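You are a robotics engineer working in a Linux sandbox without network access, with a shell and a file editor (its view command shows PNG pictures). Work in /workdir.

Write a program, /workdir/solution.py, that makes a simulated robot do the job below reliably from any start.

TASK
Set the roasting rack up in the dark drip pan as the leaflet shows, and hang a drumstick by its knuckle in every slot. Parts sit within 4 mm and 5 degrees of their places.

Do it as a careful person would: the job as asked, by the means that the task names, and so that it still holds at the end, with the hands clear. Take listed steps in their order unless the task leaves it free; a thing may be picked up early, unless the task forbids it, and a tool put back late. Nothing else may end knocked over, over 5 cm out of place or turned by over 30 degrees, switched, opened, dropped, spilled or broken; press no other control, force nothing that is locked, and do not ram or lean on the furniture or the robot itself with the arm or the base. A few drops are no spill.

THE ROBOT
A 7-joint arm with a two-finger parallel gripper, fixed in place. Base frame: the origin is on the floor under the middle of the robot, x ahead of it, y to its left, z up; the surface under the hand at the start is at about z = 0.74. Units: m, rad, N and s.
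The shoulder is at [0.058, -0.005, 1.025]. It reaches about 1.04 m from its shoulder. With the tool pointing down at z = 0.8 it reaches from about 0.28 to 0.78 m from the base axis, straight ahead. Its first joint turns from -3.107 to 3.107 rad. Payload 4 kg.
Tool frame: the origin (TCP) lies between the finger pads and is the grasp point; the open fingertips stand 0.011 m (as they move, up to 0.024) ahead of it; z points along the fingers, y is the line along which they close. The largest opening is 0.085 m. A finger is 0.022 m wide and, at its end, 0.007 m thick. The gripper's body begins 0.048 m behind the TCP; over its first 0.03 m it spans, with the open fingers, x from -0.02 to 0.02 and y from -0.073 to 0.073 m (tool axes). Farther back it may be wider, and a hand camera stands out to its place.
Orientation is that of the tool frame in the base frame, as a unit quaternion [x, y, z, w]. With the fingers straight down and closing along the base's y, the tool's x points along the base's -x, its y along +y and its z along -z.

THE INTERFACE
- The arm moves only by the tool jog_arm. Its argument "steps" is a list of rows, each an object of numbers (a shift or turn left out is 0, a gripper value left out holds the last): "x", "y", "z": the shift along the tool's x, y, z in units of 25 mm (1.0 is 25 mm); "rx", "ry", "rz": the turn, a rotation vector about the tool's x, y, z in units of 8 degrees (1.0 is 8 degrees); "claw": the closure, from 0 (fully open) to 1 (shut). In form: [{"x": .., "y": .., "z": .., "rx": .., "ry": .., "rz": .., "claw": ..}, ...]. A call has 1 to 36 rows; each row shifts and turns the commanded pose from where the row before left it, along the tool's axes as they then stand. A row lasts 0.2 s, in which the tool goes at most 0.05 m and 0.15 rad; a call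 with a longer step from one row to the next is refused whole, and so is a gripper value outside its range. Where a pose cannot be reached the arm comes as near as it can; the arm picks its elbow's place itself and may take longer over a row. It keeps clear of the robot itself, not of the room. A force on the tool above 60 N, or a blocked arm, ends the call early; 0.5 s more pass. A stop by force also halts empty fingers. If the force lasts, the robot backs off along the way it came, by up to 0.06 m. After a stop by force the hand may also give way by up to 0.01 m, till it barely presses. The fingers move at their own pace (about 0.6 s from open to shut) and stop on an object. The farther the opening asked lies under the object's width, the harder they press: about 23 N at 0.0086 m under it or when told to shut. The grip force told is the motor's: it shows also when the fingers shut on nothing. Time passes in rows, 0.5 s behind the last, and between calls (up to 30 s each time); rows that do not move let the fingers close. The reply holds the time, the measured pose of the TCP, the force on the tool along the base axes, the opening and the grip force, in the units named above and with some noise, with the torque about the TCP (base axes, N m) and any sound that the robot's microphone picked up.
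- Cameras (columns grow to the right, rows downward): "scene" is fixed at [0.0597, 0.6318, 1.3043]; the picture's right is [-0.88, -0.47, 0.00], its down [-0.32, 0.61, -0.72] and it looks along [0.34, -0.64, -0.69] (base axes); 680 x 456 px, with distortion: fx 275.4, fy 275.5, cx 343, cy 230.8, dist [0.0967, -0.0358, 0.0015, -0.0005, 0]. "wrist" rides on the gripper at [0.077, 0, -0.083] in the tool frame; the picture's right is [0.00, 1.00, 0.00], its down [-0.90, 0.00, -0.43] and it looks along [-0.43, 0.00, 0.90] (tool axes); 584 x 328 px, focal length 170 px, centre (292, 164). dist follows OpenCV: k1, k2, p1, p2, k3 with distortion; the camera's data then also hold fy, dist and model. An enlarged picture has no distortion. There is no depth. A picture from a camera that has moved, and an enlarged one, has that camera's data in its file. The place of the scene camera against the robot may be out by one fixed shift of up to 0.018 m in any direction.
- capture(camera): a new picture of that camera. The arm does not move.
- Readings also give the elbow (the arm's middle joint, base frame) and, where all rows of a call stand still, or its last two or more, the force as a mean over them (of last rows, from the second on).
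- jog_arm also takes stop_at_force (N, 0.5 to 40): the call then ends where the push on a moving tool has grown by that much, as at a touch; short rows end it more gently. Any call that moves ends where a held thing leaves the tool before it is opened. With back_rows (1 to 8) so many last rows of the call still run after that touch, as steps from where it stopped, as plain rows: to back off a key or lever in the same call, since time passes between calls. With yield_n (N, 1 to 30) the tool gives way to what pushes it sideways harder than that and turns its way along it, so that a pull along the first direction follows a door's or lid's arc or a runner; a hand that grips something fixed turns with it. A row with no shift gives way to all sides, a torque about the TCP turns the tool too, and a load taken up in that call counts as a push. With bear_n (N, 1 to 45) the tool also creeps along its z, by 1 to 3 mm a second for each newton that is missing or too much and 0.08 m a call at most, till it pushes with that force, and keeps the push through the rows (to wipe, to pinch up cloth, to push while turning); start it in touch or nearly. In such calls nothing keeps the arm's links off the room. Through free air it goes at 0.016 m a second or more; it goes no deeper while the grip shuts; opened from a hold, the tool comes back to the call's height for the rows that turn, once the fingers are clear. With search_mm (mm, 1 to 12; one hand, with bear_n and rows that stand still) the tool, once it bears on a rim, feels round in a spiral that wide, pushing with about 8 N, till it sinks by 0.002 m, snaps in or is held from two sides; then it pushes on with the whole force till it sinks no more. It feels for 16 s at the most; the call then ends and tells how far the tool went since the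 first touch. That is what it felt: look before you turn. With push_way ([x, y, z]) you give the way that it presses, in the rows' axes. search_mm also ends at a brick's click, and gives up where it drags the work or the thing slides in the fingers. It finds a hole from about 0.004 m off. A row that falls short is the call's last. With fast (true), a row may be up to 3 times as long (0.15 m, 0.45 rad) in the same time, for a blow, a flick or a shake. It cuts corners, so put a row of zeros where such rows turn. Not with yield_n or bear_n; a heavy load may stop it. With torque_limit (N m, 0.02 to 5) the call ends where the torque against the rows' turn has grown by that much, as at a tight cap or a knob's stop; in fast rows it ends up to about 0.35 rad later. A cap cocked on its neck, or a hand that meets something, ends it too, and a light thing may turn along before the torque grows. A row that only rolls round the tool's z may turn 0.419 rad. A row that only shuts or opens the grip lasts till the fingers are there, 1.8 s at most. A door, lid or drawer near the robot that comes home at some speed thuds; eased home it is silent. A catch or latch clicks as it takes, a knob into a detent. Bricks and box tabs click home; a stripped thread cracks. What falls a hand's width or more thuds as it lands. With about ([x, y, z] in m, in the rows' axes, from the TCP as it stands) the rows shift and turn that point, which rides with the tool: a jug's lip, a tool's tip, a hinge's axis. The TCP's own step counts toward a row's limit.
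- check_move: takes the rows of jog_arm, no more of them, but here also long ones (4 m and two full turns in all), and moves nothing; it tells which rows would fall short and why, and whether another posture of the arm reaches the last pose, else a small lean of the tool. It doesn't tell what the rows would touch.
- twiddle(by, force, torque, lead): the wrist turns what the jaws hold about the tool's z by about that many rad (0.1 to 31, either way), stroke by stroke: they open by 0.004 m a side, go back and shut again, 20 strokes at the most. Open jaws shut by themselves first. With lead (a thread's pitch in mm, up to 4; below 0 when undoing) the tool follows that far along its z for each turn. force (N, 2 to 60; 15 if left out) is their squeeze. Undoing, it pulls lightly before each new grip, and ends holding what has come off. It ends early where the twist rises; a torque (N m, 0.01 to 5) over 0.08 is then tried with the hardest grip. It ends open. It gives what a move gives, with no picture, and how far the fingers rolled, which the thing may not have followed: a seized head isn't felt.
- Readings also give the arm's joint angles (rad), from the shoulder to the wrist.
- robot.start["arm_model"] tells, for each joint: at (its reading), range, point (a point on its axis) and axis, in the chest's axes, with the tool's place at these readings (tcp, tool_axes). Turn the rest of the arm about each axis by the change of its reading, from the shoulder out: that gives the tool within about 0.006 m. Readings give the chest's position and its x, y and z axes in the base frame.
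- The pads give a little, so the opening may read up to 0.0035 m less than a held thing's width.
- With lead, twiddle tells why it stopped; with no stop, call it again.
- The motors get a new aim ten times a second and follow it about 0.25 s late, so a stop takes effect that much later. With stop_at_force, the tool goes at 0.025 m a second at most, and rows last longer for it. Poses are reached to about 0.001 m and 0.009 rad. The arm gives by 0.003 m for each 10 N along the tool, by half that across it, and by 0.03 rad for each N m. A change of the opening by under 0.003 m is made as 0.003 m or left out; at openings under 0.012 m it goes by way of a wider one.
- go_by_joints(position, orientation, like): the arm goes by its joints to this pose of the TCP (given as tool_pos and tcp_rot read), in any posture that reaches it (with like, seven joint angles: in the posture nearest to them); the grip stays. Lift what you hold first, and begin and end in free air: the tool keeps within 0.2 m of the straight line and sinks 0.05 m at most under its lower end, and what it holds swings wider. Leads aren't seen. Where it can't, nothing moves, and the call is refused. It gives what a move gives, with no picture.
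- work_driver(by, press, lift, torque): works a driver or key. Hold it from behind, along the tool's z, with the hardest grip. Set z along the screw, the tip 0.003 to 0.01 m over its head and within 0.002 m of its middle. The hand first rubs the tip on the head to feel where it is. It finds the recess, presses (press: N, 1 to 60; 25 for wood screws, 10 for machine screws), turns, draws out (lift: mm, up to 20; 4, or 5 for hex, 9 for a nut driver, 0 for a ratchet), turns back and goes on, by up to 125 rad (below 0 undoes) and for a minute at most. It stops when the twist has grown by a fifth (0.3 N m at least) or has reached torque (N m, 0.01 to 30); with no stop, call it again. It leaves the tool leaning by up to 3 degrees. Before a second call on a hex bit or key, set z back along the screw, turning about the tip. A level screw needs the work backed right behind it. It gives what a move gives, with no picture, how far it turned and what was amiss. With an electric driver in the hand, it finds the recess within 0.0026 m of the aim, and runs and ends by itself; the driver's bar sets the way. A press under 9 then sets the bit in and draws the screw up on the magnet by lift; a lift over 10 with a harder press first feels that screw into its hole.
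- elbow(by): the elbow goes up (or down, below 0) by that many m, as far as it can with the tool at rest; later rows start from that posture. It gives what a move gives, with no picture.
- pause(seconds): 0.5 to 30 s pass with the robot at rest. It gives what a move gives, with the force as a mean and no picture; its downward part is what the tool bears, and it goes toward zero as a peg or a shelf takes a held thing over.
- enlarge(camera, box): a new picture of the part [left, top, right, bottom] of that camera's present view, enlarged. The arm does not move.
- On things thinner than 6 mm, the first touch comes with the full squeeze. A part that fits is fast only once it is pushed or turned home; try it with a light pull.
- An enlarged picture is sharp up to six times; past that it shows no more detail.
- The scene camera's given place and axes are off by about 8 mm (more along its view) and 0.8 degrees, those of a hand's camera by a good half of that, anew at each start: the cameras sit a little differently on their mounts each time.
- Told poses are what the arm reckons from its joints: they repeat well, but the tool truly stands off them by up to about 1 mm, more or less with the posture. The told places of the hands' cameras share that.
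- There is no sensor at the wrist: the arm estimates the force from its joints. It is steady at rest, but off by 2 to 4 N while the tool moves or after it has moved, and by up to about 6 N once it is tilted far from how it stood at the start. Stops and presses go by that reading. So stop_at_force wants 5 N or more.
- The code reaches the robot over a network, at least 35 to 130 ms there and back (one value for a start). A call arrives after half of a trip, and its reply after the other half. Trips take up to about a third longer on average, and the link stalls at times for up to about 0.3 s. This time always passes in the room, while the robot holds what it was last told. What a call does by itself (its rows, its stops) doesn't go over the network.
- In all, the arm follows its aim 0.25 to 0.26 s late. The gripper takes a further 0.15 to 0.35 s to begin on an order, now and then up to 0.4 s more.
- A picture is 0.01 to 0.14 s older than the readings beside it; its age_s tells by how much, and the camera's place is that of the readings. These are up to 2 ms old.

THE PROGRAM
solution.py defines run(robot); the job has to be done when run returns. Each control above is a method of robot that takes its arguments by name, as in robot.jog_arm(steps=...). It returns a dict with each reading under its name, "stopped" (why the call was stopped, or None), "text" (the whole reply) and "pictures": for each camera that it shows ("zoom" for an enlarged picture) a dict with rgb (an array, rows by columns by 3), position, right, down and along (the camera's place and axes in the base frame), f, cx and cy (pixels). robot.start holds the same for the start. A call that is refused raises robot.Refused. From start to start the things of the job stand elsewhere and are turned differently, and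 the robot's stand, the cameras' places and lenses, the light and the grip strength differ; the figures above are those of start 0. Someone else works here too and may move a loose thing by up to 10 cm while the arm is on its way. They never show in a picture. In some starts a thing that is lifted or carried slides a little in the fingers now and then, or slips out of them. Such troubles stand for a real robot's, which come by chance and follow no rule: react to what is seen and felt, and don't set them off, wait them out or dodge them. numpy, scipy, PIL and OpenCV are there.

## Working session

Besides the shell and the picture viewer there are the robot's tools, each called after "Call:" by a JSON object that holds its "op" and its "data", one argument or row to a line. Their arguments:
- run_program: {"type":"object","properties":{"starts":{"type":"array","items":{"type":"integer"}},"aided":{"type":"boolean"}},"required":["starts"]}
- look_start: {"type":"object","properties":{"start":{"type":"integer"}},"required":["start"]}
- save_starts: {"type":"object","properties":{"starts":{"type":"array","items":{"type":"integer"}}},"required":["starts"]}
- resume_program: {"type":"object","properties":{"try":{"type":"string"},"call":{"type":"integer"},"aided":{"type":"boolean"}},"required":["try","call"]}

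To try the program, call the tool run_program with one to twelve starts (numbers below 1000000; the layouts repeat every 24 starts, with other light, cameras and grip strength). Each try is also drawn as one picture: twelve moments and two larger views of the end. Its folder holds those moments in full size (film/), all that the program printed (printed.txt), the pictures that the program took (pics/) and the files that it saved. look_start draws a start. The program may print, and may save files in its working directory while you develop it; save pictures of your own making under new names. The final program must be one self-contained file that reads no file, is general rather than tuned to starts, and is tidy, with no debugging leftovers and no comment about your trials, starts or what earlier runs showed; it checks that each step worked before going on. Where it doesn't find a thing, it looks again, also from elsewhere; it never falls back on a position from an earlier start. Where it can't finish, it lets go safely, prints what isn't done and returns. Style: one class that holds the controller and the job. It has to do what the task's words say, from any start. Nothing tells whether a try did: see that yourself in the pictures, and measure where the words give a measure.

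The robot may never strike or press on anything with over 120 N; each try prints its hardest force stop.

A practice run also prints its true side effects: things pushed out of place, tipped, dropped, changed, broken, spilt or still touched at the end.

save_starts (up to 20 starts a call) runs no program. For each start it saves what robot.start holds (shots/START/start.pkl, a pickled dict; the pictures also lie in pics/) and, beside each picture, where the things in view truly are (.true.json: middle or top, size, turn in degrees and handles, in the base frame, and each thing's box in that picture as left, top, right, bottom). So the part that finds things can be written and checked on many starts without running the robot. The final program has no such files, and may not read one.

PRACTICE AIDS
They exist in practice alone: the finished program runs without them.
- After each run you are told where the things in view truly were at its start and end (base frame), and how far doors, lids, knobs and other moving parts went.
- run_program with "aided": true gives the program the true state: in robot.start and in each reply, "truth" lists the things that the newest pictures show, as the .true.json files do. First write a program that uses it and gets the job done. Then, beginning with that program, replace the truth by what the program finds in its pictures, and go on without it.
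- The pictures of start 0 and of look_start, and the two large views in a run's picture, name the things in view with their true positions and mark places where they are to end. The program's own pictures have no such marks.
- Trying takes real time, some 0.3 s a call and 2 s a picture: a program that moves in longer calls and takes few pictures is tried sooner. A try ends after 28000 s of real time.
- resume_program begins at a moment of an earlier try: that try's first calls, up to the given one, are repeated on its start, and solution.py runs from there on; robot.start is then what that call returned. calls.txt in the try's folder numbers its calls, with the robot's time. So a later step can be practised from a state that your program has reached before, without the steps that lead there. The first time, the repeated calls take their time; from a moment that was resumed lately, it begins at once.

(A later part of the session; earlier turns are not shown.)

```bash
cd /workdir; cat dev/geo.py dev/shapes.py
```

```text
"""Builds the roasting rack in its drip pan and hangs the eight drumsticks in it.

Rack axes: x across the pan (the slots run along it), y along the pan and away from the robot, z up from the board.
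"""
import itertools
from contextlib import suppress
from types import SimpleNamespace

import cv2
import numpy as np
from scipy.optimize import least_squares
from scipy.spatial.transform import Rotation

X, Y, UP = np.eye(3)
inv = np.linalg.inv


# ---------------------------------------------------------------- poses

def unit(v):
    v = np.asarray(v, float)
    return v / np.maximum(np.linalg.norm(v, axis=-1, keepdims=True), 1e-12)


def shift(x=0.0, y=0.0, z=0.0):
    T = np.eye(4)
    T[:3, 3] = x, y, z
    return T


def twist(by):
    """The pose given by three shifts and a rotation vector."""
    T = shift(*by[:3])
    T[:3, :3] = Rotation.from_rotvec(by[3:]).as_matrix()
    return T


def untwist(T):
    return np.r_[T[:3, 3], Rotation.from_matrix(T[:3, :3]).as_rotvec()]


def turn(axis, degrees):
    return twist(np.r_[0, 0, 0, axis * np.radians(degrees)])


def pose(origin, z, x):
    """The pose at origin with this z axis, and its x axis as near to x as may be."""
    z = unit(z)
    x = unit(x - z * (x @ z))
    T = shift(*origin)
    T[:3, :3] = np.column_stack([x, np.cross(z, x), z])
    return T


def moved(T, by):
    return shift(*by) @ T


def carry(T, points):
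    return np.asarray(points, float) @ T[:3, :3].T + T[:3, 3]


def gap(A, B):
    """Distance and angle (degrees) between two poses."""
    by = untwist(inv(A) @ B)
    return np.linalg.norm(by[:3]), np.degrees(np.linalg.norm(by[3:]))


def between(A, B, part):
    return A @ twist(part * untwist(inv(A) @ B))


def corners(low, high):
    return np.array(list(itertools.product(*zip(low, high))), float)


# ---------------------------------------------------------------- the things
# A shape gives its outline, as points and tangents, for an eye's place in its own axes. Its tint, if it has one, is the
# colour by which it stands out from what lies round it.

def trace(line, step=0.004):
    """Evenly spaced points and tangents of a line through given points."""
    line = np.array(line, float)
    line = np.c_[line, np.zeros((len(line), 3 - line.shape[1]))]
    run = np.r_[0, np.cumsum(np.linalg.norm(np.diff(line, axis=0), axis=1))]
    marks = np.linspace(0, run[-1], 2 * max(int(run[-1] / step), 1) + 1)[1::2]
    behind, points, ahead = (np.column_stack([np.interp(marks + d, run, c) for c in line.T]) for d in (-3e-4, 0, 3e-4))
    return points, unit(ahead - behind)


def arc(x, y, start, end, count=9):
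    angles = np.radians(np.linspace(start, end, count))
    return np.c_[x * np.cos(angles), y * np.sin(angles)]


def oval(x, y, radius, centre, step):
    """A level rectangle with these half sizes and round corners, anticlockwise."""
    ring = np.vstack([arc(radius, radius, 90 * k, 90 * k + 90) + (a * (x - radius), b * (y - radius))
                      for k, (a, b) in enumerate(((1, 1), (-1, 1), (-1, -1), (1, -1)))])
    points, along = trace([*ring, ring[0]], step)
    return points + centre, along


def joined(*lines):
    return tuple(np.vstack(part) for part in zip(*lines))


def box_edges(low, high, eye, step):
    """The edges of a box that the eye sees."""
    ends, lines = np.array([low, high]), []
    facing = np.array([eye < ends[0], eye > ends[1]])
    for k, m, n in itertools.product(range(3), (0, 1), (0, 1)):
        i, j = (k + 1) % 3, (k + 2) % 3
        if facing[m, i] or facing[n, j]:
            line = ends.copy()
            line[:, i], line[:, j] = ends[m, i], ends[n, j]
            lines.append(trace(line, step))
    return lines


def shape(outline, tint=None):
    return SimpleNamespace(outline=outline if callable(outline) else lambda eye: outline, tint=tint)


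# The pan's origin is under its middle, on the board.
BOARD = 0.752
SOCKETS = np.array([(x, y, 0.0295) for x in (-0.042, 0.042) for y in (-0.122, 0.122)])
PAN_BOX = ((-0.085, -0.1425, 0), (0.085, 0.1425, 0.02))
PAN_BOXES = [((-0.085, -0.1425, 0), (0.085, 0.1425, 0.002)),
             *(((x, -0.1425, 0), (x + 0.01, 0.1425, 0.02)) for x in (-0.085, 0.075)),
             *(((-0.085, y, 0), (0.085, y + 0.01, 0.02)) for y in (-0.1425, 0.1325))]
RIM = shape(oval(0.0827, 0.1394, 0.0174, (0, 0, 0.0186), 0.006), tint=(-0.58, -0.58, -0.58))

# The pan starts in the middle of the board, which gives the axes for these.
TOP_BOXES = [((-0.44, -0.16, -0.1), (0.44, 0.16, 0)), ((-1, -0.3, -0.1), (1, 1, -0.012))]
LEAFLET = shift(0, 0.176) @ turn(X, -17), (-0.25, 0, 0), (0.25, 0.2, 0.27)

# The stand's origin is in the middle of its top, a frame's between its feet.
STAND_BOX = ((-0.0575, -0.0575, -0.03), (0.0575, 0.0575, 0))
STAND_HOLES = joined(*(oval(0.004, 0.004, 0.004, (x, y, 0), 0.003) for x in (-0.042, 0.042) for y in (-0.04, 0.04)))
STAND = shape(lambda eye: joined(*box_edges(*STAND_BOX, eye, 0.005), STAND_HOLES))
FRAME_BOXES = [((-0.049, -0.0035, 0.097), (0.049, 0.0035, 0.133)),
               ((-0.045, -0.003, 0), (-0.039, 0.003, 0.097)), ((0.039, -0.003, 0), (0.045, 0.003, 0.097))]


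def rod_sides(eye, x, radius, low, high):
    """The sides of a pair of upright rods at x and -x."""
    feet = [(a * x, 0, 0) + b * radius * unit(np.cross(UP, eye - (a * x, 0, 0))) for a in (-1, 1) for b in (-1, 1)]
    return [trace([foot + low * UP, foot + high * UP], 0.003) for foot in feet]


def frame_outline(eye, sunk):
    """The bar, the pins, and the legs but for the length that is sunk in holes."""
    bar = box_edges((-0.049, -0.0035, 0.097), (0.049, 0.0035, 0.122), eye, 0.003)
    return joined(*bar, *rod_sides(eye, 0.042, 0.003, sunk, 0.092), *rod_sides(eye, 0.03, 0.002, 0.124, 0.129))


def feet_outline(eye):
    tip = np.c_[arc(0.003, 0.003, -70, 70), np.zeros(9)]
    tips = [trace(carry(pose(foot, eye - foot, -UP), tip), 0.0006) for foot in ((-0.042, 0, 0.003), (0.042, 0, 0.003))]
    return joined(*tips, *rod_sides(eye, 0.042, 0.003, 0.003, 0.022))


FRAME, BARE_FRAME = shape(lambda eye: frame_outline(eye, 0.03)), shape(lambda eye: frame_outline(eye, 0.003))
FRAME_FEET = shape(feet_outline)
FRAME_MIDDLE = (0, 0, 0.08)
FRAME_BODY = np.vstack([np.linspace(*corners(*box).reshape(4, 2, 3).swapaxes(0, 1), 4).reshape(-1, 3) for box in FRAME_BOXES])
FRAME_END = shape(joined(trace(arc(0.003, 0.003, 105, 255) - (0.042, 0), 0.0006),
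                         *(trace([(-0.042, y, 0.002), (-0.042, y, 0.022)], 0.005) for y in (-0.003, 0.003)),
                         *(trace([(-0.049, -0.002, z), (-0.049, 0.002, z)], 0.0006) for z in (0.0975, 0.1215))))

# The plate's origin is in the middle of its upper face.
SLOTS = (0.084, 0.028, -0.028, -0.084)
PLATE_BOXES = [((-0.055, -0.135, -0.003), (0.055, 0.135, 0)), ((-0.006, -0.035, 0), (0.006, 0.035, 0.022))]


def plate_edge(side):
    line = [(0, -0.135), *(arc(0.008, 0.008, -90, 0) + (0.047, -0.127))]
    for y in sorted(SLOTS):
        line += [(0.055, y - 0.012), (0.049, y - 0.008), *(arc(0.008, 0.008, 270, 90) + (0.028, y)),
                 (0.049, y + 0.008), (0.055, y + 0.012)]
    return trace(side * np.array([*line, *(arc(0.008, 0.008, 0, 90) + (0.047, 0.127)), (0, 0.135)]))


PLATE = shape(joined(plate_edge(1), plate_edge(-1),
                     *(oval(0.0036, 0.0052, 0.003, (x, y, 0), 0.003) for x in (-0.03, 0.03) for y in (-0.122, 0.122))))

# A drumstick's origin is in its belly, with z toward the knuckle, whose top lies BONE away.
# Its profile: distance from that top, half width (x), half thickness (y), bend of the middle line (x).
BONE = 0.081
DRUM = np.array([(0, 1, 4, 8.5, 13, 17, 23, 34, 42, 51, 59, 68, 77, 85, 93, 101, 108, 114, 120, 123),
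                 (4, 9.6, 12.7, 13.5, 11.3, 6.9, 5.9, 7.5, 10, 13.2, 15.9, 18.5, 20.9, 22.3, 22.6, 22.1, 20.9, 18.8, 14.5, 5),
                 (3, 7.3, 9.4, 10, 9.2, 6.4, 5.8, 7, 9.2, 12.1, 15.2, 17.9, 19.5, 20.1, 20.1, 19.8, 19, 17.2, 12.5, 4.5),
                 (0, 0, 0, 0, 0, 0, 0, 0, -0.3, -0.9, -1.7, -2.4, -2.4, -1.9, -1.2, -0.4, 0.6, 1.1, 1.1, 1.1)]).T / 1000
DRUM_RINGS, DRUM_SLOPES = trace(DRUM[:, :2], 0.0003)
SKIN = np.vstack([np.c_[arc(a, b, 0, 330, 12) + (c, 0), np.full(12, BONE - d)] for d, a, b, c in DRUM])
KNUCKLE_AT = shift(0, 0, BONE - 0.0085)
LYING = shift(0, 0, 0.02) @ turn(X, 96)


def stick_outline(eye):
    d, a = DRUM_RINGS[:, :2].T
    b, c = (np.interp(d, DRUM[:, 0], DRUM[:, k]) for k in (2, 3))
    flare = DRUM_SLOPES[:, 1] / DRUM_SLOPES[:, 0] / a
    facing = (c - eye[0]) / a - 1j * eye[1] / b
    cosine = (flare * (d + eye[2] - BONE) - 1) / np.abs(facing)
    angle = np.angle(facing) + np.outer((1, -1), np.arccos(np.clip(cosine, -1, 1)))
    points = np.stack(np.broadcast_arrays(c + a * np.cos(angle), b * np.sin(angle), BONE - d), -1)
    normals = np.stack(np.broadcast_arrays(np.cos(angle) / a, np.sin(angle) / b, flare), -1)
    points, normals = (v[:, np.abs(cosine) < 1].reshape(-1, 3) for v in (points, normals))
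    spacing = np.interp(points[1:, 2], (-0.035, -0.025, 0.055, 0.065), (0.0012, 0.003, 0.003, 0.001))
    run = np.cumsum(np.linalg.norm(np.diff(points, axis=0), axis=1) / spacing)
    kept = np.unique(run.astype(int), return_index=True)[1] + 1
    return points[kept], unit(np.cross(eye - points, normals))[kept]


def knuckle_outline(eye):
    radii = np.array([0.014, 0.0102, 0.0085])
    ring = carry(pose((0, 0, 0), eye / radii, X), np.c_[arc(1, 1, 0, 360, 37), np.zeros(37)])
    return trace(ring * radii, 0.002)


def rolled_stick(degrees, tint=None):
    T = turn(UP, degrees)
    return shape(lambda eye: [carry(T, part) for part in stick_outline(carry(inv(T), eye))], tint)


def settled(stick, boxes):
    """The pose in which a drumstick at about this place comes to rest on level boxes."""
    poses = []
    for pitch in range(66, 115, 2):
        T = pose(stick[:3, 3], stick[:3, 2] * (1, 1, 0), np.cross(UP, stick[:3, 2])) @ turn(X, pitch - 90)
        rises = []
        for frame, low, high in boxes:
            q = carry(inv(frame) @ T, SKIN)
            rises.append((high[2] - q[((q[:, :2] > low[:2]) & (q[:, :2] < high[:2])).all(1), 2]).max(initial=-0.02))
        poses.append(moved(T, max(rises) * UP))
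    return min(poses, key=lambda T: carry(T, 0.002 * UP)[2])


STICKS = [rolled_stick(degrees) for degrees in (0, 180, 90)]
BRIGHT_STICK = rolled_stick(0, tint=(1.2, 0, 0.2))
KNUCKLE = shape(knuckle_outline, tint=(2, 0, -1.8))
```

```bash
cd /workdir; cat dev/vis.py
```

```text
# ---------------------------------------------------------------- seeing
MM_DEGREES = np.repeat([0.001, np.pi / 180], 3)
REACHES = (0.008, 0.005, 0.003, 0.002, 0.0015)
WIDE_REACHES = (0.014, 0.01, 0.006, 0.003, 0.002)


def project(view, points):
    """Pixels and depths of points."""
    q = carry(inv(view.pose), points)
    depth = np.maximum(q[..., 2], 0.005)
    x, y = q[..., 0] / depth, q[..., 1] / depth
    if view.dist is not None:
        k1, k2, p1, p2 = view.dist[:4]
        r = np.minimum(x * x + y * y, 2.5)
        gain = 1 + k1 * r + k2 * r * r
        x, y = x * gain + 2 * p1 * x * y + p2 * (r + 2 * x * x), y * gain + 2 * p2 * x * y + p1 * (r + 2 * y * y)
    return np.stack([x, y], -1) * view.f + view.centre, depth


def sample(image, pixels):
    return cv2.remap(image, pixels.astype(np.float32), None, cv2.INTER_LINEAR)


def make_view(picture, mount=np.eye(4), cover=()):
    """A picture with its camera's pose and the mask of what the convex point sets of cover leave free."""
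    told = shift(*picture["position"])
    told[:3, :3] = Rotation.from_matrix(np.column_stack([picture[k] for k in ("right", "down", "along")])).as_matrix()
    image = cv2.GaussianBlur(np.float32(picture["rgb"]), (0, 0), 0.8)
    view = SimpleNamespace(told=told, pose=told @ mount, image=image, f=picture["f"], dist=picture.get("dist"),
                           centre=np.array([picture["cx"], picture["cy"]]) - 0.5, free=np.zeros(image.shape[:2], np.float32))
    view.free[2:-2, 2:-2] = 1
    hide(view, cover)
    return view


def hide(view, cover):
    for points in cover:
        hull = cv2.convexHull(np.int32(project(view, points)[0]))
        cv2.fillConvexPoly(view.free, hull, 0)
        cv2.polylines(view.free, [hull], True, 0, 3 + int(view.f / 60))


def edges(view, thing, T, reach):
    """For each visible point of a shape's outline at T: the best edge within reach (m) across the outline."""
    points, along = thing.outline(carry(inv(T), view.pose[:3, 3]))
    if not len(points):
        return None
    pixels, depth = project(view, carry(T, points))
    seen = (sample(view.free, pixels[None])[0] > 0.99) & (depth > 0.02)
    points, pixels, depth = points[seen], pixels[seen], depth[seen]
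    if not len(points):
        return None
    along = unit(project(view, carry(T, points + 1e-4 * along[seen]))[0] - pixels)
    out = along[:, ::-1] * (-1, 1)
    reach = np.maximum(reach * view.f / depth, 1.5)[:, None]
    steps = np.arange(-int(reach.max()) - 3, int(reach.max()) + 4)
    lines = pixels[:, None] + steps[:, None] * out[:, None]
    colours = sum(sample(view.image, lines + k * along[:, None]) for k in (-2, -1, 0, 1, 2)) / 5
    change = colours[:, :-2] - colours[:, 2:]
    strength = np.linalg.norm(change, axis=2) if thing.tint is None else np.maximum(change @ thing.tint, 0)
    before, middle, after = strength[:, :-2], strength[:, 1:-1], strength[:, 2:]
    steps = steps[2:-2]
    peaks = (middle >= before) & (middle > after) & (np.abs(steps) <= reach) & (sample(view.free, lines[:, 2:-2]) > 0.99)
    worth = peaks * middle * np.exp(-(steps / reach) ** 2)
    best = np.arange(len(points)), worth.argmax(1)
    offset = steps[best[1]] + (after - before)[best] / np.maximum(2 * (2 * middle - before - after)[best], 1e-6) * peaks[best]
    weight = np.clip(peaks[best] * middle[best] / (0.06 * (colours[:, 2:-2][best].mean(1) + 40)) - 0.4, 0, 1)
    return SimpleNamespace(view=view, points=points, out=out, goal=(pixels * out).sum(1) + offset, offset=offset,
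                           weight=weight, per_metre=view.f / depth)


def fit(views, thing, T, spread, reaches=REACHES):
    """Moves T till the shape's outline lies on the pictures' edges. Gives the pose and the share of the outline that does.

    spread tells how far T may be out: three shifts (mm) and three turns (degrees) in its own axes.
    """
    spread = spread * MM_DEGREES
    by = np.zeros(6)
    for reach in reaches:
        found = [e for e in (edges(view, thing, T @ twist(by * spread), reach) for view in views) if e]
        if sum(len(e.points) for e in found) < 8:
            return T, 0.0
        weight = np.concatenate([e.weight for e in found])
        scale = np.concatenate([np.maximum(reach * e.per_metre / 4, 0.6) for e in found])

        def misses(by):
            at = T @ twist(by * spread)
            return np.concatenate([(project(e.view, carry(at, e.points))[0] * e.out).sum(1) - e.goal for e in found]) / scale

        miss = misses(by)
        slope = np.column_stack([(misses(by + 0.01 * d) - miss) / 0.01 for d in np.eye(6)])
        step = np.zeros(6)
        for _ in range(4):
            weighed = slope.T * weight / (1 + (miss + slope @ step) ** 2) * min(1, 25 / len(miss))
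            step = -np.linalg.solve(weighed @ slope + np.eye(6), weighed @ miss + by)
        by += step
    return T @ twist(by * spread), (weight * (np.abs(misses(by)) < 1.6)).mean()


def search(view, thing, T, region, half, yaws, count=4, cell=0.003):
    """Likely poses of a shape that lies like T, only elsewhere within half (x, y) of region and turned by one of yaws."""
    points, along = thing.outline(carry(inv(T), T[:3, 3] + UP))
    points, along = carry(T, points) - T[:3, 3], along @ T[:3, :3].T
    radius = int(np.abs(points[:, :2]).max() * 1.15 / cell) + 3
    x, y = (cell * np.arange(-int(h / cell) - radius, int(h / cell) + radius + 1) for h in half)
    grid = carry(region, np.dstack([*np.meshgrid(x, y), np.zeros((len(y), len(x)))]))
    grid[..., 2] = T[2, 3] + points[:, 2].mean()
    pixels, depth = project(view, grid)
    blur = max(0.4 * cell * view.f / np.median(depth), 0.3)
    top = np.log(sample(cv2.GaussianBlur(view.image, (0, 0), blur), pixels) + 40)
    change = (cv2.Sobel(top, -1, 1, 0) + 1j * cv2.Sobel(top, -1, 0, 1)) / 4
    field = (change ** 2).sum(2)
    field = field / (np.abs(field) + 0.015) * (cv2.erode(sample(view.free, pixels), np.ones((3, 3))) > 0.99)
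    field = cv2.GaussianBlur(np.float32(np.dstack([field.real, field.imag])), (0, 0), 0.7)
    scores = []
    for yaw in yaws:
        R = (inv(region) @ turn(UP, yaw))[:2, :3]
        spots, way = np.rint(points @ R.T / cell).astype(int) + radius, unit(along @ R.T) @ (1, 1j)
        stencil = np.zeros((2 * radius + 1,) * 2 + (2,), np.float32)
        np.add.at(stencil, (spots[:, 1], spots[:, 0]), -np.c_[(way ** 2).real, (way ** 2).imag] / len(spots))
        scores.append(cv2.matchTemplate(field, stencil, cv2.TM_CCORR))
    best, which = np.max(scores, 0), np.argmax(scores, 0)
    poses = []
    for _ in range(count):
        row, column = np.unravel_index(best.argmax(), best.shape)
        place = np.r_[grid[row + radius, column + radius, :2], T[2, 3]]
        poses.append(shift(*place) @ turn(UP, yaws[which[row, column]]) @ moved(T, -T[:3, 3]))
        cv2.circle(best, (int(column), int(row)), int(0.025 / cell), -1, -1)
    return poses


def best_fit(views, thing, guesses, spread, reaches=REACHES):
    """The fit, of those from several guesses, that puts the most of the outline on edges."""
    def worth(found):
        visible = [edges(view, thing, found[0], reaches[-1]) for view in views]
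        return found[1] * sum(len(e.points) for e in visible if e) ** 0.5

    return max((fit(views, thing, T, spread, reaches) for T in guesses), key=worth)


def around(*poses):
    """These poses and their neighbours: guesses that keep a fit from settling on some stronger edge beside the right one."""
    return [T @ shift(x, y) for T in poses for x in (0, -0.004, 0.004) for y in (0, -0.004, 0.004, -0.008, 0.008)]


def tilted(T, centre, about_x, about_y):
    """Poses like T, tilted about a point in its own axes by these degrees, round two level axes."""
    level = pose(carry(T, centre), UP, T[:3, 0])
    return [level @ turn(X, a) @ turn(Y, b) @ inv(level) @ T for a, b in itertools.product(about_x, about_y)]


def fit_stick(view, guesses, spread, reaches):
    """The best fit of a drumstick, whichever of its sides is up."""
    stick = best_fit([view], STICKS[0], guesses, spread, reaches)[0]
    return max((fit([view], thing, stick, spread, reaches) for thing in STICKS), key=lambda found: found[1])


def colour_at(view, points):
    """The middling colour at the points that the view shows, or black."""
    pixels = project(view, points)[0][None]
    seen = sample(view.free, pixels) > 0.99
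    return np.median(sample(view.image, pixels)[seen], axis=0) if seen.any() else np.zeros(3)


def is_flesh(view, points):
    red, green, blue = colour_at(view, points)
    return red > 90 and red >= green and red > 1.04 * blue


def shows(view, points):
    pixels, depth = project(view, points)
    return ((sample(view.free, pixels[None])[0] > 0.99) & (depth > 0.02)).mean()


def find_socket(view, T, reach):
    """The pixel of the middle of a socket's bright ring within reach (mm) of T, or None."""
    border = int(2 * reach)
    x, y = np.meshgrid(*2 * [np.arange(-20 - border, 21 + border) * 0.0005])
    pixels = project(view, carry(T, np.dstack([x, y, 0 * x])))[0]
    radius = np.hypot(x, y)[border:-border, border:-border]
    ring = np.float32((radius > 0.0045) & (radius < 0.008))
    match = cv2.matchTemplate(np.log(sample(view.image, pixels).mean(2) + 40), ring, cv2.TM_CCOEFF_NORMED)
    _, score, _, (column, row) = cv2.minMaxLoc(match)
    free = sample(view.free, pixels)[row:row + 41, column:column + 41].min() > 0.99
    return pixels[row + 20, column + 20] if free and score > 0.4 else None


def fit_pan(views, guess, loose=0.0):
    """The pan's pose by its sockets, the change of the camera's mount (if that is loose), and how many sockets agree."""
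    marks = []
    for view in views:
        rim, score = fit([view], RIM, guess, (8, 8, 8 * loose, 0, 0, 2), WIDE_REACHES)
        pixels = [find_socket(view, rim @ shift(*socket), 6 + 5 * loose) if score > 0.4 else None for socket in SOCKETS]
        marks += [(view, socket, pixel) for socket, pixel in zip(SOCKETS, pixels) if pixel is not None]
    if len(marks) < 2:
        return guess, np.eye(4), 0
    spread = np.r_[np.array((5, 5, 5, 0.6, 0.6, 0.6)) * loose, 50, 50, loose, 0, 0, 10] * np.tile(MM_DEGREES, 2)

    def poses(by):
        return guess @ twist((by * spread)[6:]), twist((by * spread)[:6])

    def misses(by):
        """In units of half a millimetre."""
        pan, mount = poses(by)
        out = []
        for view, socket, pixel in marks:
            at, depth = project(view, carry(view.pose @ inv(view.pose @ mount) @ pan, socket))
            out += list((at - pixel) * depth / view.f / 0.0005)
        return np.r_[out, by]

    found = least_squares(misses, np.zeros(12), loss="soft_l1")
    return *poses(found.x), (np.linalg.norm(found.fun[:-12].reshape(-1, 2), axis=1) < 5).sum()
```

```bash
cd /workdir; cat dev/arm.py; sed -n 1,260p dev/job.py
```

```text
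# ---------------------------------------------------------------- the arm and the room it has
SWIVELS, BENDS = np.array(list(itertools.product(np.radians(np.arange(-90, 91, 7.5)), (1, -1)))).T
MAST = np.array([-0.06, 0.18])


def make_arm(start):
    model = start["arm_model"]
    points = np.array(model["point"]) + start["chest position"]
    lengths = np.linalg.norm([points[3] - points[1], points[5] - points[3], np.subtract(model["tcp"], model["point"][5])], axis=1)
    return SimpleNamespace(shoulder=np.r_[points[0, :2], points[1, 2]], lengths=lengths, limits=np.array(model["range"]))


def tool_at(arm, q):
    T = shift(*arm.shoulder)
    for spin, bend, length in zip(np.degrees([q[0], -q[2], -q[4]]), np.degrees(q[1::2]), arm.lengths):
        T = T @ turn(UP, spin) @ turn(Y, bend) @ shift(0, 0, length)
    return T @ turn(UP, 180 - np.degrees(q[6]))


def postures(arm, T):
    """Joint angles that reach T, for each swivel of the elbow and bend of the wrist, and their margins (rad) to the limits."""
    upper, fore, hand = arm.lengths
    wrist = T[:3, 3] - hand * T[:3, 2] - arm.shoulder
    spare = upper + fore - np.linalg.norm(wrist)
    n, d = unit(wrist), upper + fore - max(spare, 1e-4)
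    a = (upper ** 2 - fore ** 2 + d * d) / (2 * d)
    top = unit(UP - n * n[2])
    aside = np.outer(np.cos(SWIVELS), top) + np.outer(np.sin(SWIVELS), np.cross(n, top))
    elbow = a * n + np.sqrt(max(upper ** 2 - a * a, 0)) * aside
    first = unit(elbow)
    ahead = np.sign(first[:, :2] @ n[:2] + 1e-9)
    q1, q2 = np.arctan2(ahead * first[:, 1], ahead * first[:, 0]), ahead * np.arccos(first[:, 2])
    R = Rotation.from_euler("ZY", np.c_[q1, q2])
    second = R.inv().apply(unit(n * d - elbow))
    q3, q4 = -np.arctan2(second[:, 1], second[:, 0]), np.arccos(np.clip(second[:, 2], -1, 1))
    M = (R * Rotation.from_euler("ZY", np.c_[-q3, q4])).inv().as_matrix() @ T[:3, :3] * (-1, -1, 1)
    q5, q7 = -np.arctan2(BENDS * M[:, 1, 2], BENDS * M[:, 0, 2]), -np.arctan2(BENDS * M[:, 2, 1], -BENDS * M[:, 2, 0])
    q6 = BENDS * np.arccos(np.clip(M[:, 2, 2], -1, 1))
    q = np.c_[q1, q2, q3, q4, q5, q6, q7]
    margin = np.minimum(q - arm.limits[:, 0], arm.limits[:, 1] - q).min(1)
    mast = np.linalg.norm(arm.shoulder[:2] + np.linspace(0, elbow[:, :2], 12) - MAST, axis=2).min(0)
    margin = np.min([margin, np.abs(q6), 2.7 + 0.6 * BENDS - np.abs(q5), 4 * (mast - 0.085)], axis=0)
    return q, np.minimum(margin, 12 * (spare - 0.004))


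def posture(arm, poses, like=None):
    """The joint angles at the first pose whose swivel suits all the poses best, and its least margin."""
    sets, margins = zip(*(postures(arm, T) for T in poses))
    margin = np.min(margins, 0)
    for a, b in zip(sets, sets[1:]):
        margin = np.where(np.abs(a - b).max(1) > np.pi, -1, margin)
    far = 0 if like is None else ((sets[0] - like) ** 2).sum(1)
    best = np.argmax(np.minimum(margin, 0.35) + 5 * np.minimum(margin, 0.1) - 0.12 * SWIVELS ** 2 - 0.008 * far)
    return sets[0][best], margin[best]


def nearest_posture(arm, T, like):
    """The joint angles at T that are most like some others, or None."""
    options, margins = postures(arm, T)
    best = np.argmin(((options - like) ** 2).sum(1) - 10 * np.minimum(margins, 0.15))
    return options[best] if margins[best] > 0.06 and np.abs(options[best] - like).max() < 1.2 else None


def raised(arm, joints, level):
    """The posture that lifts the tool toward a level, and draws it in as far as the arm needs to reach it there."""
    T = tool_at(arm, joints)
    inward = unit((arm.shoulder - T[:3, 3]) * (1, 1, 0))
    for rise, draw in itertools.product(np.arange(level - T[2, 3], 0.005, -0.03), np.arange(0, 0.15, 0.03)):
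        found = nearest_posture(arm, moved(T, rise * UP + draw * inward), joints)
        if found is not None:
            return found
    return joints


def plan_route(arm, first, last, level, straight):
    """Postures from first to last that cross over above a level: evenly by the joints, or with the tool near a straight line."""
    start, end = raised(arm, first, level), raised(arm, last, level)
    legs = int(np.abs(end - start).max() / 0.8) + 1 if straight else 1
    line = np.linspace(tool_at(arm, start)[:3, 3], tool_at(arm, end)[:3, 3], legs + 1)
    route = [first] + [start] * (start is not first)
    for joints, (x, y, z) in zip(np.linspace(start, end, legs + 1)[1:-1], line[1:-1]):
        T = tool_at(arm, joints)
        places = np.linspace((x, y, max(z, level)), np.maximum(T[:3, 3], (-1, -1, level)), 5)
        options = (nearest_posture(arm, moved(T, place - T[:3, 3]), joints) for place in places)
        route.append(next((q for q in options if q is not None), joints))
    return route + [end] * (end is not last) + [last]


def hand_parts(width):
    """Convex pieces of the hand in tool axes, fingers first: each an outline in y and z, and its span in x."""
    h, tip = width / 2, finger_tip(width)
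    knee = (0.067 + 0.16 * h, -0.078 - 0.55 * max(h - 0.017, 0))
    finger = [([(h, tip), (h + 0.007, tip), (h + 0.007, tip - 0.04), (h, tip - 0.04)], 0.011),
              ([(h, tip - 0.006), (h + 0.0135, tip - 0.006), (h + 0.0135, tip - 0.04), (h, tip - 0.04)], 0.009),
              ([(h, tip - 0.04), (h + 0.0135, tip - 0.04), (h + 0.031, tip - 0.048), (h + 0.002, tip - 0.052)], 0.015),
              ([(h + 0.02, tip - 0.048), (h + 0.031, tip - 0.048), knee, (0.04, -0.09)], 0.015),
              ([(h + 0.002, tip - 0.044), (h + 0.014, tip - 0.044), (0.019, -0.085), (0.007, -0.085)], 0.0195)]
    body = [(-20, 20, 43, -100, -70), (-20, 20, 20, -70, -50), (-39, 39, 18, -250, -100), (-18, 18, 39, -250, -100),
            (-30, 30, 30, -250, -100), (-47, 47, 47, -360, -250), (-57, -30, 15, -125, -87), (65, 102, 15, -121, -87),
            (39, 85, 47, -178, -140)]
    return ([(np.array(outline) * (side, 1), (-x, x)) for outline, x in finger for side in (1, -1)]
            + [(np.array([(y, z1), (-y, z1), (-y, z0), (y, z0)]), (x0, x1)) for x0, x1, y, z0, z1 in np.array(body) / 1000])


def finger_tip(width):
    """How far the fingertips stand ahead of the TCP at an opening."""
    return np.sqrt(0.05715 ** 2 - (width / 2 - 0.0049) ** 2) - 0.033


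def hand_points(width):
    points = []
    for outline, (x0, x1) in hand_parts(width):
        step = 0.005 if outline[:, 1].max() > -0.06 else 0.014
        ring = np.vstack([np.linspace(a, b, int(np.linalg.norm(b - a) / step) + 2)[:-1]
                          for a, b in zip(outline, np.roll(outline, -1, 0))])
        points += [np.c_[np.full(len(ring), x), ring] for x in np.linspace(x0, x1, int((x1 - x0) / step) + 2)]
    return np.vstack(points)


def clearance(room, points):
    """The least distance, up to 0.04 m, from points to a room of boxes (pose, low, high) and drumsticks (pose)."""
    least = 0.04
    for T, low, high in room.boxes:
        q = np.abs(carry(inv(T), points) - np.add(low, high) / 2) - np.subtract(high, low) / 2
        q = q[(q[:, 0] < least) & (q[:, 1] < least) & (q[:, 2] < least)]
        least = (np.linalg.norm(np.maximum(q, 0), axis=1) + np.minimum(q.max(1), 0)).min(initial=least)
    for T in room.sticks:
        x, y, z = carry(inv(T), points).T
        out = np.hypot(x, y) - np.interp(BONE - z, DRUM[:, 0], DRUM[:, 1])
        end = np.maximum(z - BONE, BONE - z - DRUM[-1, 0])
        least = np.where(end > 0, np.hypot(np.maximum(out, 0), end), out).min(initial=least)
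    return least


def freedom(arm, room, points, route):
    """The least share of a good clearance that the tool's points keep along a route of postures. Near its ends less will do."""
    way = [tool_at(arm, q) for a, b in zip(route, route[1:]) for q in np.linspace(a, b, int(np.abs(b - a).max() / 0.07) + 3)]
    free = np.array([clearance(room, carry(T, points)) for T in way])
    free += np.clip(0.004 - free[-1], 0, 0.003)
    run = np.r_[0, np.cumsum([gap(A, B)[0] for A, B in zip(way, way[1:])])]
    return (free / np.clip(np.minimum(free[0] + 0.1 * run, free[-1] + 0.1 * (run[-1] - run)), 0.001, 0.025)).min()


def swept(points, poses):
    return np.vstack([carry(T, points) for T in poses])


# ---------------------------------------------------------------- the job

def by_faces(x, lean):
    """A frame held by the faces of its bar, from above."""
    grasp = shift(x, 0, 0.111) @ turn(Y, -lean) @ pose((0, 0, 0), -UP, -X)
    return SimpleNamespace(grasp=grasp, opening=0.034, beyond=0.0, widths=(0.004, 0.01), merit=9)


def by_edges(lean, x, way):
    """A frame held by the edges of its bar with the very tips of the fingers, which go on beyond that if there is room."""
    depth = (0.002 - 0.011 * abs(np.sin(np.radians(lean)))) / np.cos(np.radians(lean)) - finger_tip(0.034)
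    grasp = shift(x, 0, 0.1095) @ turn(UP, lean) @ pose((0, depth, 0), Y, way * X)
    return SimpleNamespace(grasp=grasp, opening=0.034, beyond=0.012, widths=(0.021, 0.028), merit=4)


def by_leg(z, lean, roll, x, way):
    """A frame held by a leg, which serves only to bring it into the open."""
    grasp = shift(x, 0, z) @ turn(UP, roll) @ turn(X, lean) @ pose((0, 0.001 - finger_tip(0.017), 0), Y, way * UP)
    return SimpleNamespace(grasp=grasp, opening=0.017, beyond=0.008, widths=(0.003, 0.009), merit=0)


FRAME_HOLDS = [by_faces(*how) for how in ((0.001, 32), (0, 40), (-0.01, 44), (-0.02, 46))]
FRAME_HOLDS += [by_edges(*how) for how in itertools.product((0, 15, -15, 30, -30, 42, -42), (0, 0.011, -0.011), (1, -1))]
FRAME_HOLDS += [by_leg(*how) for how in itertools.product((0.075, 0.055, 0.035), (0, 20, -20), (0, 25, -25), (0.042, -0.042), (1, -1))]
FRAME_LAID = shift(0, 0.07, 0.005) @ turn(UP, 180) @ turn(X, -90)
PLATE_GRASP = shift(0, 0, 0.028) @ turn(X, 14) @ pose((0, 0, 0), -UP, Y)
BELLY = SimpleNamespace(at=shift(), grasp=pose((0, 0.011, 0), -Y, UP), opening=0.058, shut=0.0365, widths=(0.0385, 0.048))
SHANK = SimpleNamespace(at=shift(0, 0, 0.053), grasp=pose((0, 0.017, 0), -Y, UP), opening=0.036, shut=0.0115, widths=(0.0125, 0.024))
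PLATE_SEAT, HAND_BACK = shift(0, 0, 0.129), shift(0, 0, -0.075)
KNUCKLE_X, KNUCKLE_Z = 0.036, 0.0065
WIDE_OPEN, EDGEWISE = 0.0855, 0.015


class RackBuilder:
    """Moves the arm, looks and does the job. A step that doesn't work raises RuntimeError and is tried anew."""

    def __init__(self, robot):
        self.robot, self.arm = robot, make_arm(robot.start)
        self.held = self.way_out = None
        self.read(robot.start)
        self.parted_at = self.tool
        self.lens = make_view(robot.start["pictures"]["wrist"])
        self.camera, self.mount = inv(self.tool) @ self.lens.told, np.eye(4)
        self.board = self.pan = self.stand = self.plate = None
        self.spare_frames, self.frames, self.lying, self.hung = [], {}, [], {}
        self.built, self.upset, self.patience = False, False, 30

    def build(self):
        left = self.work()
        self.let_go()
        print(f"Not done: {', '.join(left)}." if left else "Done: the rack stands and eight drumsticks hang in it.")

    def work(self):
        """Does the leaflet's steps. Gives a list of what isn't done."""
        parts = [("finding the pan", self.survey), ("the far frame", self.set_frame, 1), ("the near frame", self.set_frame, -1),
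                 ("the plate", self.set_plate)]
        for name, *step in parts:
            if not self.attempt(name, *step):
                return [f"{name} and all that follows it"]
        self.built = True
        done = {"setting the left knuckles right": self.fill(-1), "setting the right knuckles right": self.fill(1),
                "centring the plate": self.attempt("the plate", self.centre_plate),
                "the last look": self.attempt("the last look", self.inspect)}
        return [name for name in done if not done[name]] + [f"{8 - len(self.hung)} of the drumsticks"] * (len(self.hung) < 8)

    def attempt(self, name, step, *args, tries=5):
        """Tells whether a step worked within some tries. All steps share one stock of patience."""
        for _ in range(min(tries, self.patience)):
            try:
                if self.upset:
                    self.recover()
                step(*args)
                return True
            except (RuntimeError, self.robot.Refused) as trouble:
                print(f"Trouble with {name}: {trouble}")
                self.patience, self.upset = self.patience - 1, True
        return False

    def recover(self):
        """Brings the hand into free air, lays down what can be taken anew, and looks what the rack has come to."""
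        self.back_out()
        if self.held and self.held.body is not FRAME_BODY:
            self.put_down()
        if self.built:
            self.inspect()
        elif self.stand is not None and len(self.frames) < 2:
            self.find_rack()
        self.upset = False

    def let_go(self):
        """Leaves the hand empty and clear. What can't be brought back is lowered where it is."""
        with suppress(RuntimeError, self.robot.Refused):
            self.back_out()
            if self.held:
                self.put_down()
        with suppress(RuntimeError, self.robot.Refused):
            if self.held:
                self.lower(moved(self.tool, (BOARD - self.tool[2, 3]) * UP))

    # ------------------------------------------------------------ moving

    def read(self, reply):
        self.tool = shift(*reply["tool_pos"])
        self.tool[:3, :3] = Rotation.from_quat(reply["tcp_rot"]).as_matrix()
        self.joints, self.width = np.array(reply["joint angles"]), reply["gripper_width"]
        stopped = reply.get("stopped")
        if self.held and (self.width < self.held.least_width or "left the tool" in (stopped or "")):
            self.held, self.parted_at = None, self.tool
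            raise RuntimeError("it slipped out of the fingers")
        return stopped

    def jog(self, *way, step=0.03, **limits):
        """Goes straight through these poses. Tells why it stopped short, if it did."""
        rows = []
        for A, B in zip((self.tool, *way), way):
            distance, angle = gap(A, B)
            count = int(max(distance / step, angle / 6.5)) + 1
            poses = [between(A, B, k / count) for k in range(count + 1)]
            rows += [untwist(inv(P) @ Q) / np.repeat([0.025, np.radians(8)], 3) for P, Q in zip(poses, poses[1:])]
        for first in range(0, len(rows), 36):
            steps = [dict(zip(("x", "y", "z", "rx", "ry", "rz"), row.tolist())) for row in rows[first:first + 36]]
            stopped = self.read(self.robot.jog_arm(steps=steps, **limits))
            if stopped:
                return stopped
        return None

    def go(self, *way, **options):
        stopped = self.jog(*way, **options)
        distance, angle = gap(self.tool, way[-1])
        if distance > 0.006 or angle > 3:
            raise RuntimeError(stopped or "the arm fell short")

    def back_out(self):
        way_out, self.way_out = self.way_out, None
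        if way_out is not None:
            self.jog(way_out, step=0.015)

    def grip(self, width):
        self.read(self.robot.jog_arm(steps=[{"claw": float(np.clip(1 - width / WIDE_OPEN, 0, 1))}]))

    def take(self, thing, body, opening, widths):
        """Shuts the fingers to an opening on the thing at this pose, whose body is a set of points."""
        self.grip(opening)
        if not widths[0] < self.width < widths[1]:
            self.grip(widths[1] + 0.012)
            raise RuntimeError("the fingers didn't close on it")
        self.held = SimpleNamespace(grasp=inv(thing) @ self.tool, body=body, least_width=widths[0], home=thing)

    def release(self, opening):
        self.held, self.parted_at = None, self.tool
        self.grip(opening)

    def put_down(self, height=0.06):
        """Sets the held thing down: a drumstick at a free place, a part where it came from."""
        down = self.free_place() if self.held.body is SKIN else self.held.home @ self.held.grasp
        self.travel(moved(down, height * UP), down)
        self.lower(down)

    def lower(self, down):
        """Goes down till the held thing touches, lets it go and comes back."""
        self.way_out = self.tool
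        self.jog(down, step=0.01, stop_at_force=6)
        self.release(self.width + 0.014)
        self.back_out()

    def ground(self):
        """The level things that a drumstick may lie on."""
        if self.board is None:
            return [(shift(0, 0, BOARD), (0.15, -1, -0.1), (1.5, 1, 0))]
        boxes = [(self.board, *box) for box in TOP_BOXES] + [(self.pan, *box) for box in PAN_BOXES]
        return boxes + [(self.stand, *STAND_BOX)] * (self.stand is not None)

    def seated(self):
        return [self.pan @ seat for seat in self.frames.values()]

    def hanging(self):
        return [self.plate @ knuckle @ inv(KNUCKLE_AT) for knuckle in self.hung.values()]

    def room(self, without=None):
        """What stands in the hand's way, as far as it is known."""
        boxes = self.ground()
        if self.board is not None:
            boxes.append((self.board @ LEAFLET[0], *LEAFLET[1:]))
        for frame in self.spare_frames + self.seated():
            boxes += [(frame, *box) for box in FRAME_BOXES if frame is not without]
        if self.plate is not None and self.plate is not without:
            boxes += [(self.plate, *box) for box in PLATE_BOXES]
        return SimpleNamespace(boxes=boxes, sticks=[T for T in self.lying if T is not without] + self.hanging())

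    def travel(self, goal, *then):
        """Goes to a pose by the lowest way that is free, and in a posture that also suits the poses that follow it."""
        room, points = self.room(), hand_points(self.width)[::3]
        if self.held:
            points = np.vstack([points, carry(inv(self.held.grasp), self.held.body)])
        self.get_clear(room, points)
        last, margin = posture(self.arm, [goal, *then], self.joints)
        routes = []
        for level, straight in itertools.product((0.0, 0.87, 0.9, 0.94, 0.98, 1.03, 1.09, 1.15), (bool(self.held), not self.held)):
            route = plan_route(self.arm, self.joints, last, level, straight)
            routes.append((freedom(self.arm, room, points, route), route))
            if routes[-1][0] > 0.7:
                break
        worth, route = max(routes, key=lambda route: route[0])
        if worth < 0.3 or margin < 0.03:
            self.get_clear(room, points, clearance(room, carry(self.tool, points)) + 0.005)
            raise RuntimeError("there is no free way")
        for joints in route[1:]:
            self.swing(joints)
        if gap(self.tool, goal)[0] > 0.006:
            self.go(goal)

    def get_clear(self, room, points, enough=0.005):
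        """Draws the hand back, by short straight steps, from what it is too close to for a swing of the arm."""
        def freeness(way):
            return sum(clearance(room, carry(self.tool @ shift(*part * way), points)) for part in (0.3, 0.6, 1)) - 0.1 * way[2]

        ways = [0.02 * unit(way) for way in itertools.product((0, 1, -1), (0, 1, -1), (0, -1)) if any(way)]
        for _ in range(8):
            if clearance(room, carry(self.tool, points)) >= min(enough, 0.03):
                return
            best = max(range(len(ways)), key=lambda k: freeness(ways[k]))
            goal = self.tool @ shift(*ways[best])
            self.jog(goal, step=0.01, stop_at_force=8)
            if gap(self.tool, goal)[0] > 0.01:
                del ways[best]
        raise RuntimeError("the hand is hemmed in")

    def swing(self, joints, halvings=3):
        """Goes evenly by the joints, in pieces so short that the robot has no cause to choose another way."""
        half = (self.joints + joints) / 2
        middle, goal = tool_at(self.arm, half), tool_at(self.arm, joints)
        if gap(middle, between(self.tool, goal, 0.5))[0] < 0.1 and middle[2, 3] > min(self.tool[2, 3], goal[2, 3]) - 0.03 or not halvings:
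            try:
                stopped = self.read(self.robot.go_by_joints(position=goal[:3, 3].tolist(), like=joints.tolist(),
                                                            orientation=Rotation.from_matrix(goal[:3, :3]).as_quat().tolist()))
            except self.robot.Refused:
                if not halvings:
                    self.go(goal)
                    return
            else:
                if stopped:
                    raise RuntimeError(stopped)
                return
        self.swing(half, halvings - 1)
        self.swing(joints, halvings - 1)

    # ------------------------------------------------------------ looking

    def look(self, points=None):
        """A view by the hand's camera, enlarged to these points if some are given."""
        self.lens.pose, box = self.tool @ self.camera @ self.mount, np.zeros((2, 2))
        if points is not None:
            pixels = project(self.lens, points)[0]
            box = np.clip([pixels.min(0) - 12, pixels.max(0) + 12], 0, self.lens.free.shape[::-1])
        if (box[1] - box[0]).min() > 20:
            reply, name = self.robot.enlarge(camera="wrist", box=box.ravel().tolist()), "zoom"
        else:
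            reply, name = self.robot.capture(camera="wrist"), "wrist"
        hand = [carry(self.tool, [(x, *point) for x in span for point in outline]) for outline, span in hand_parts(self.width)[:12]]
```

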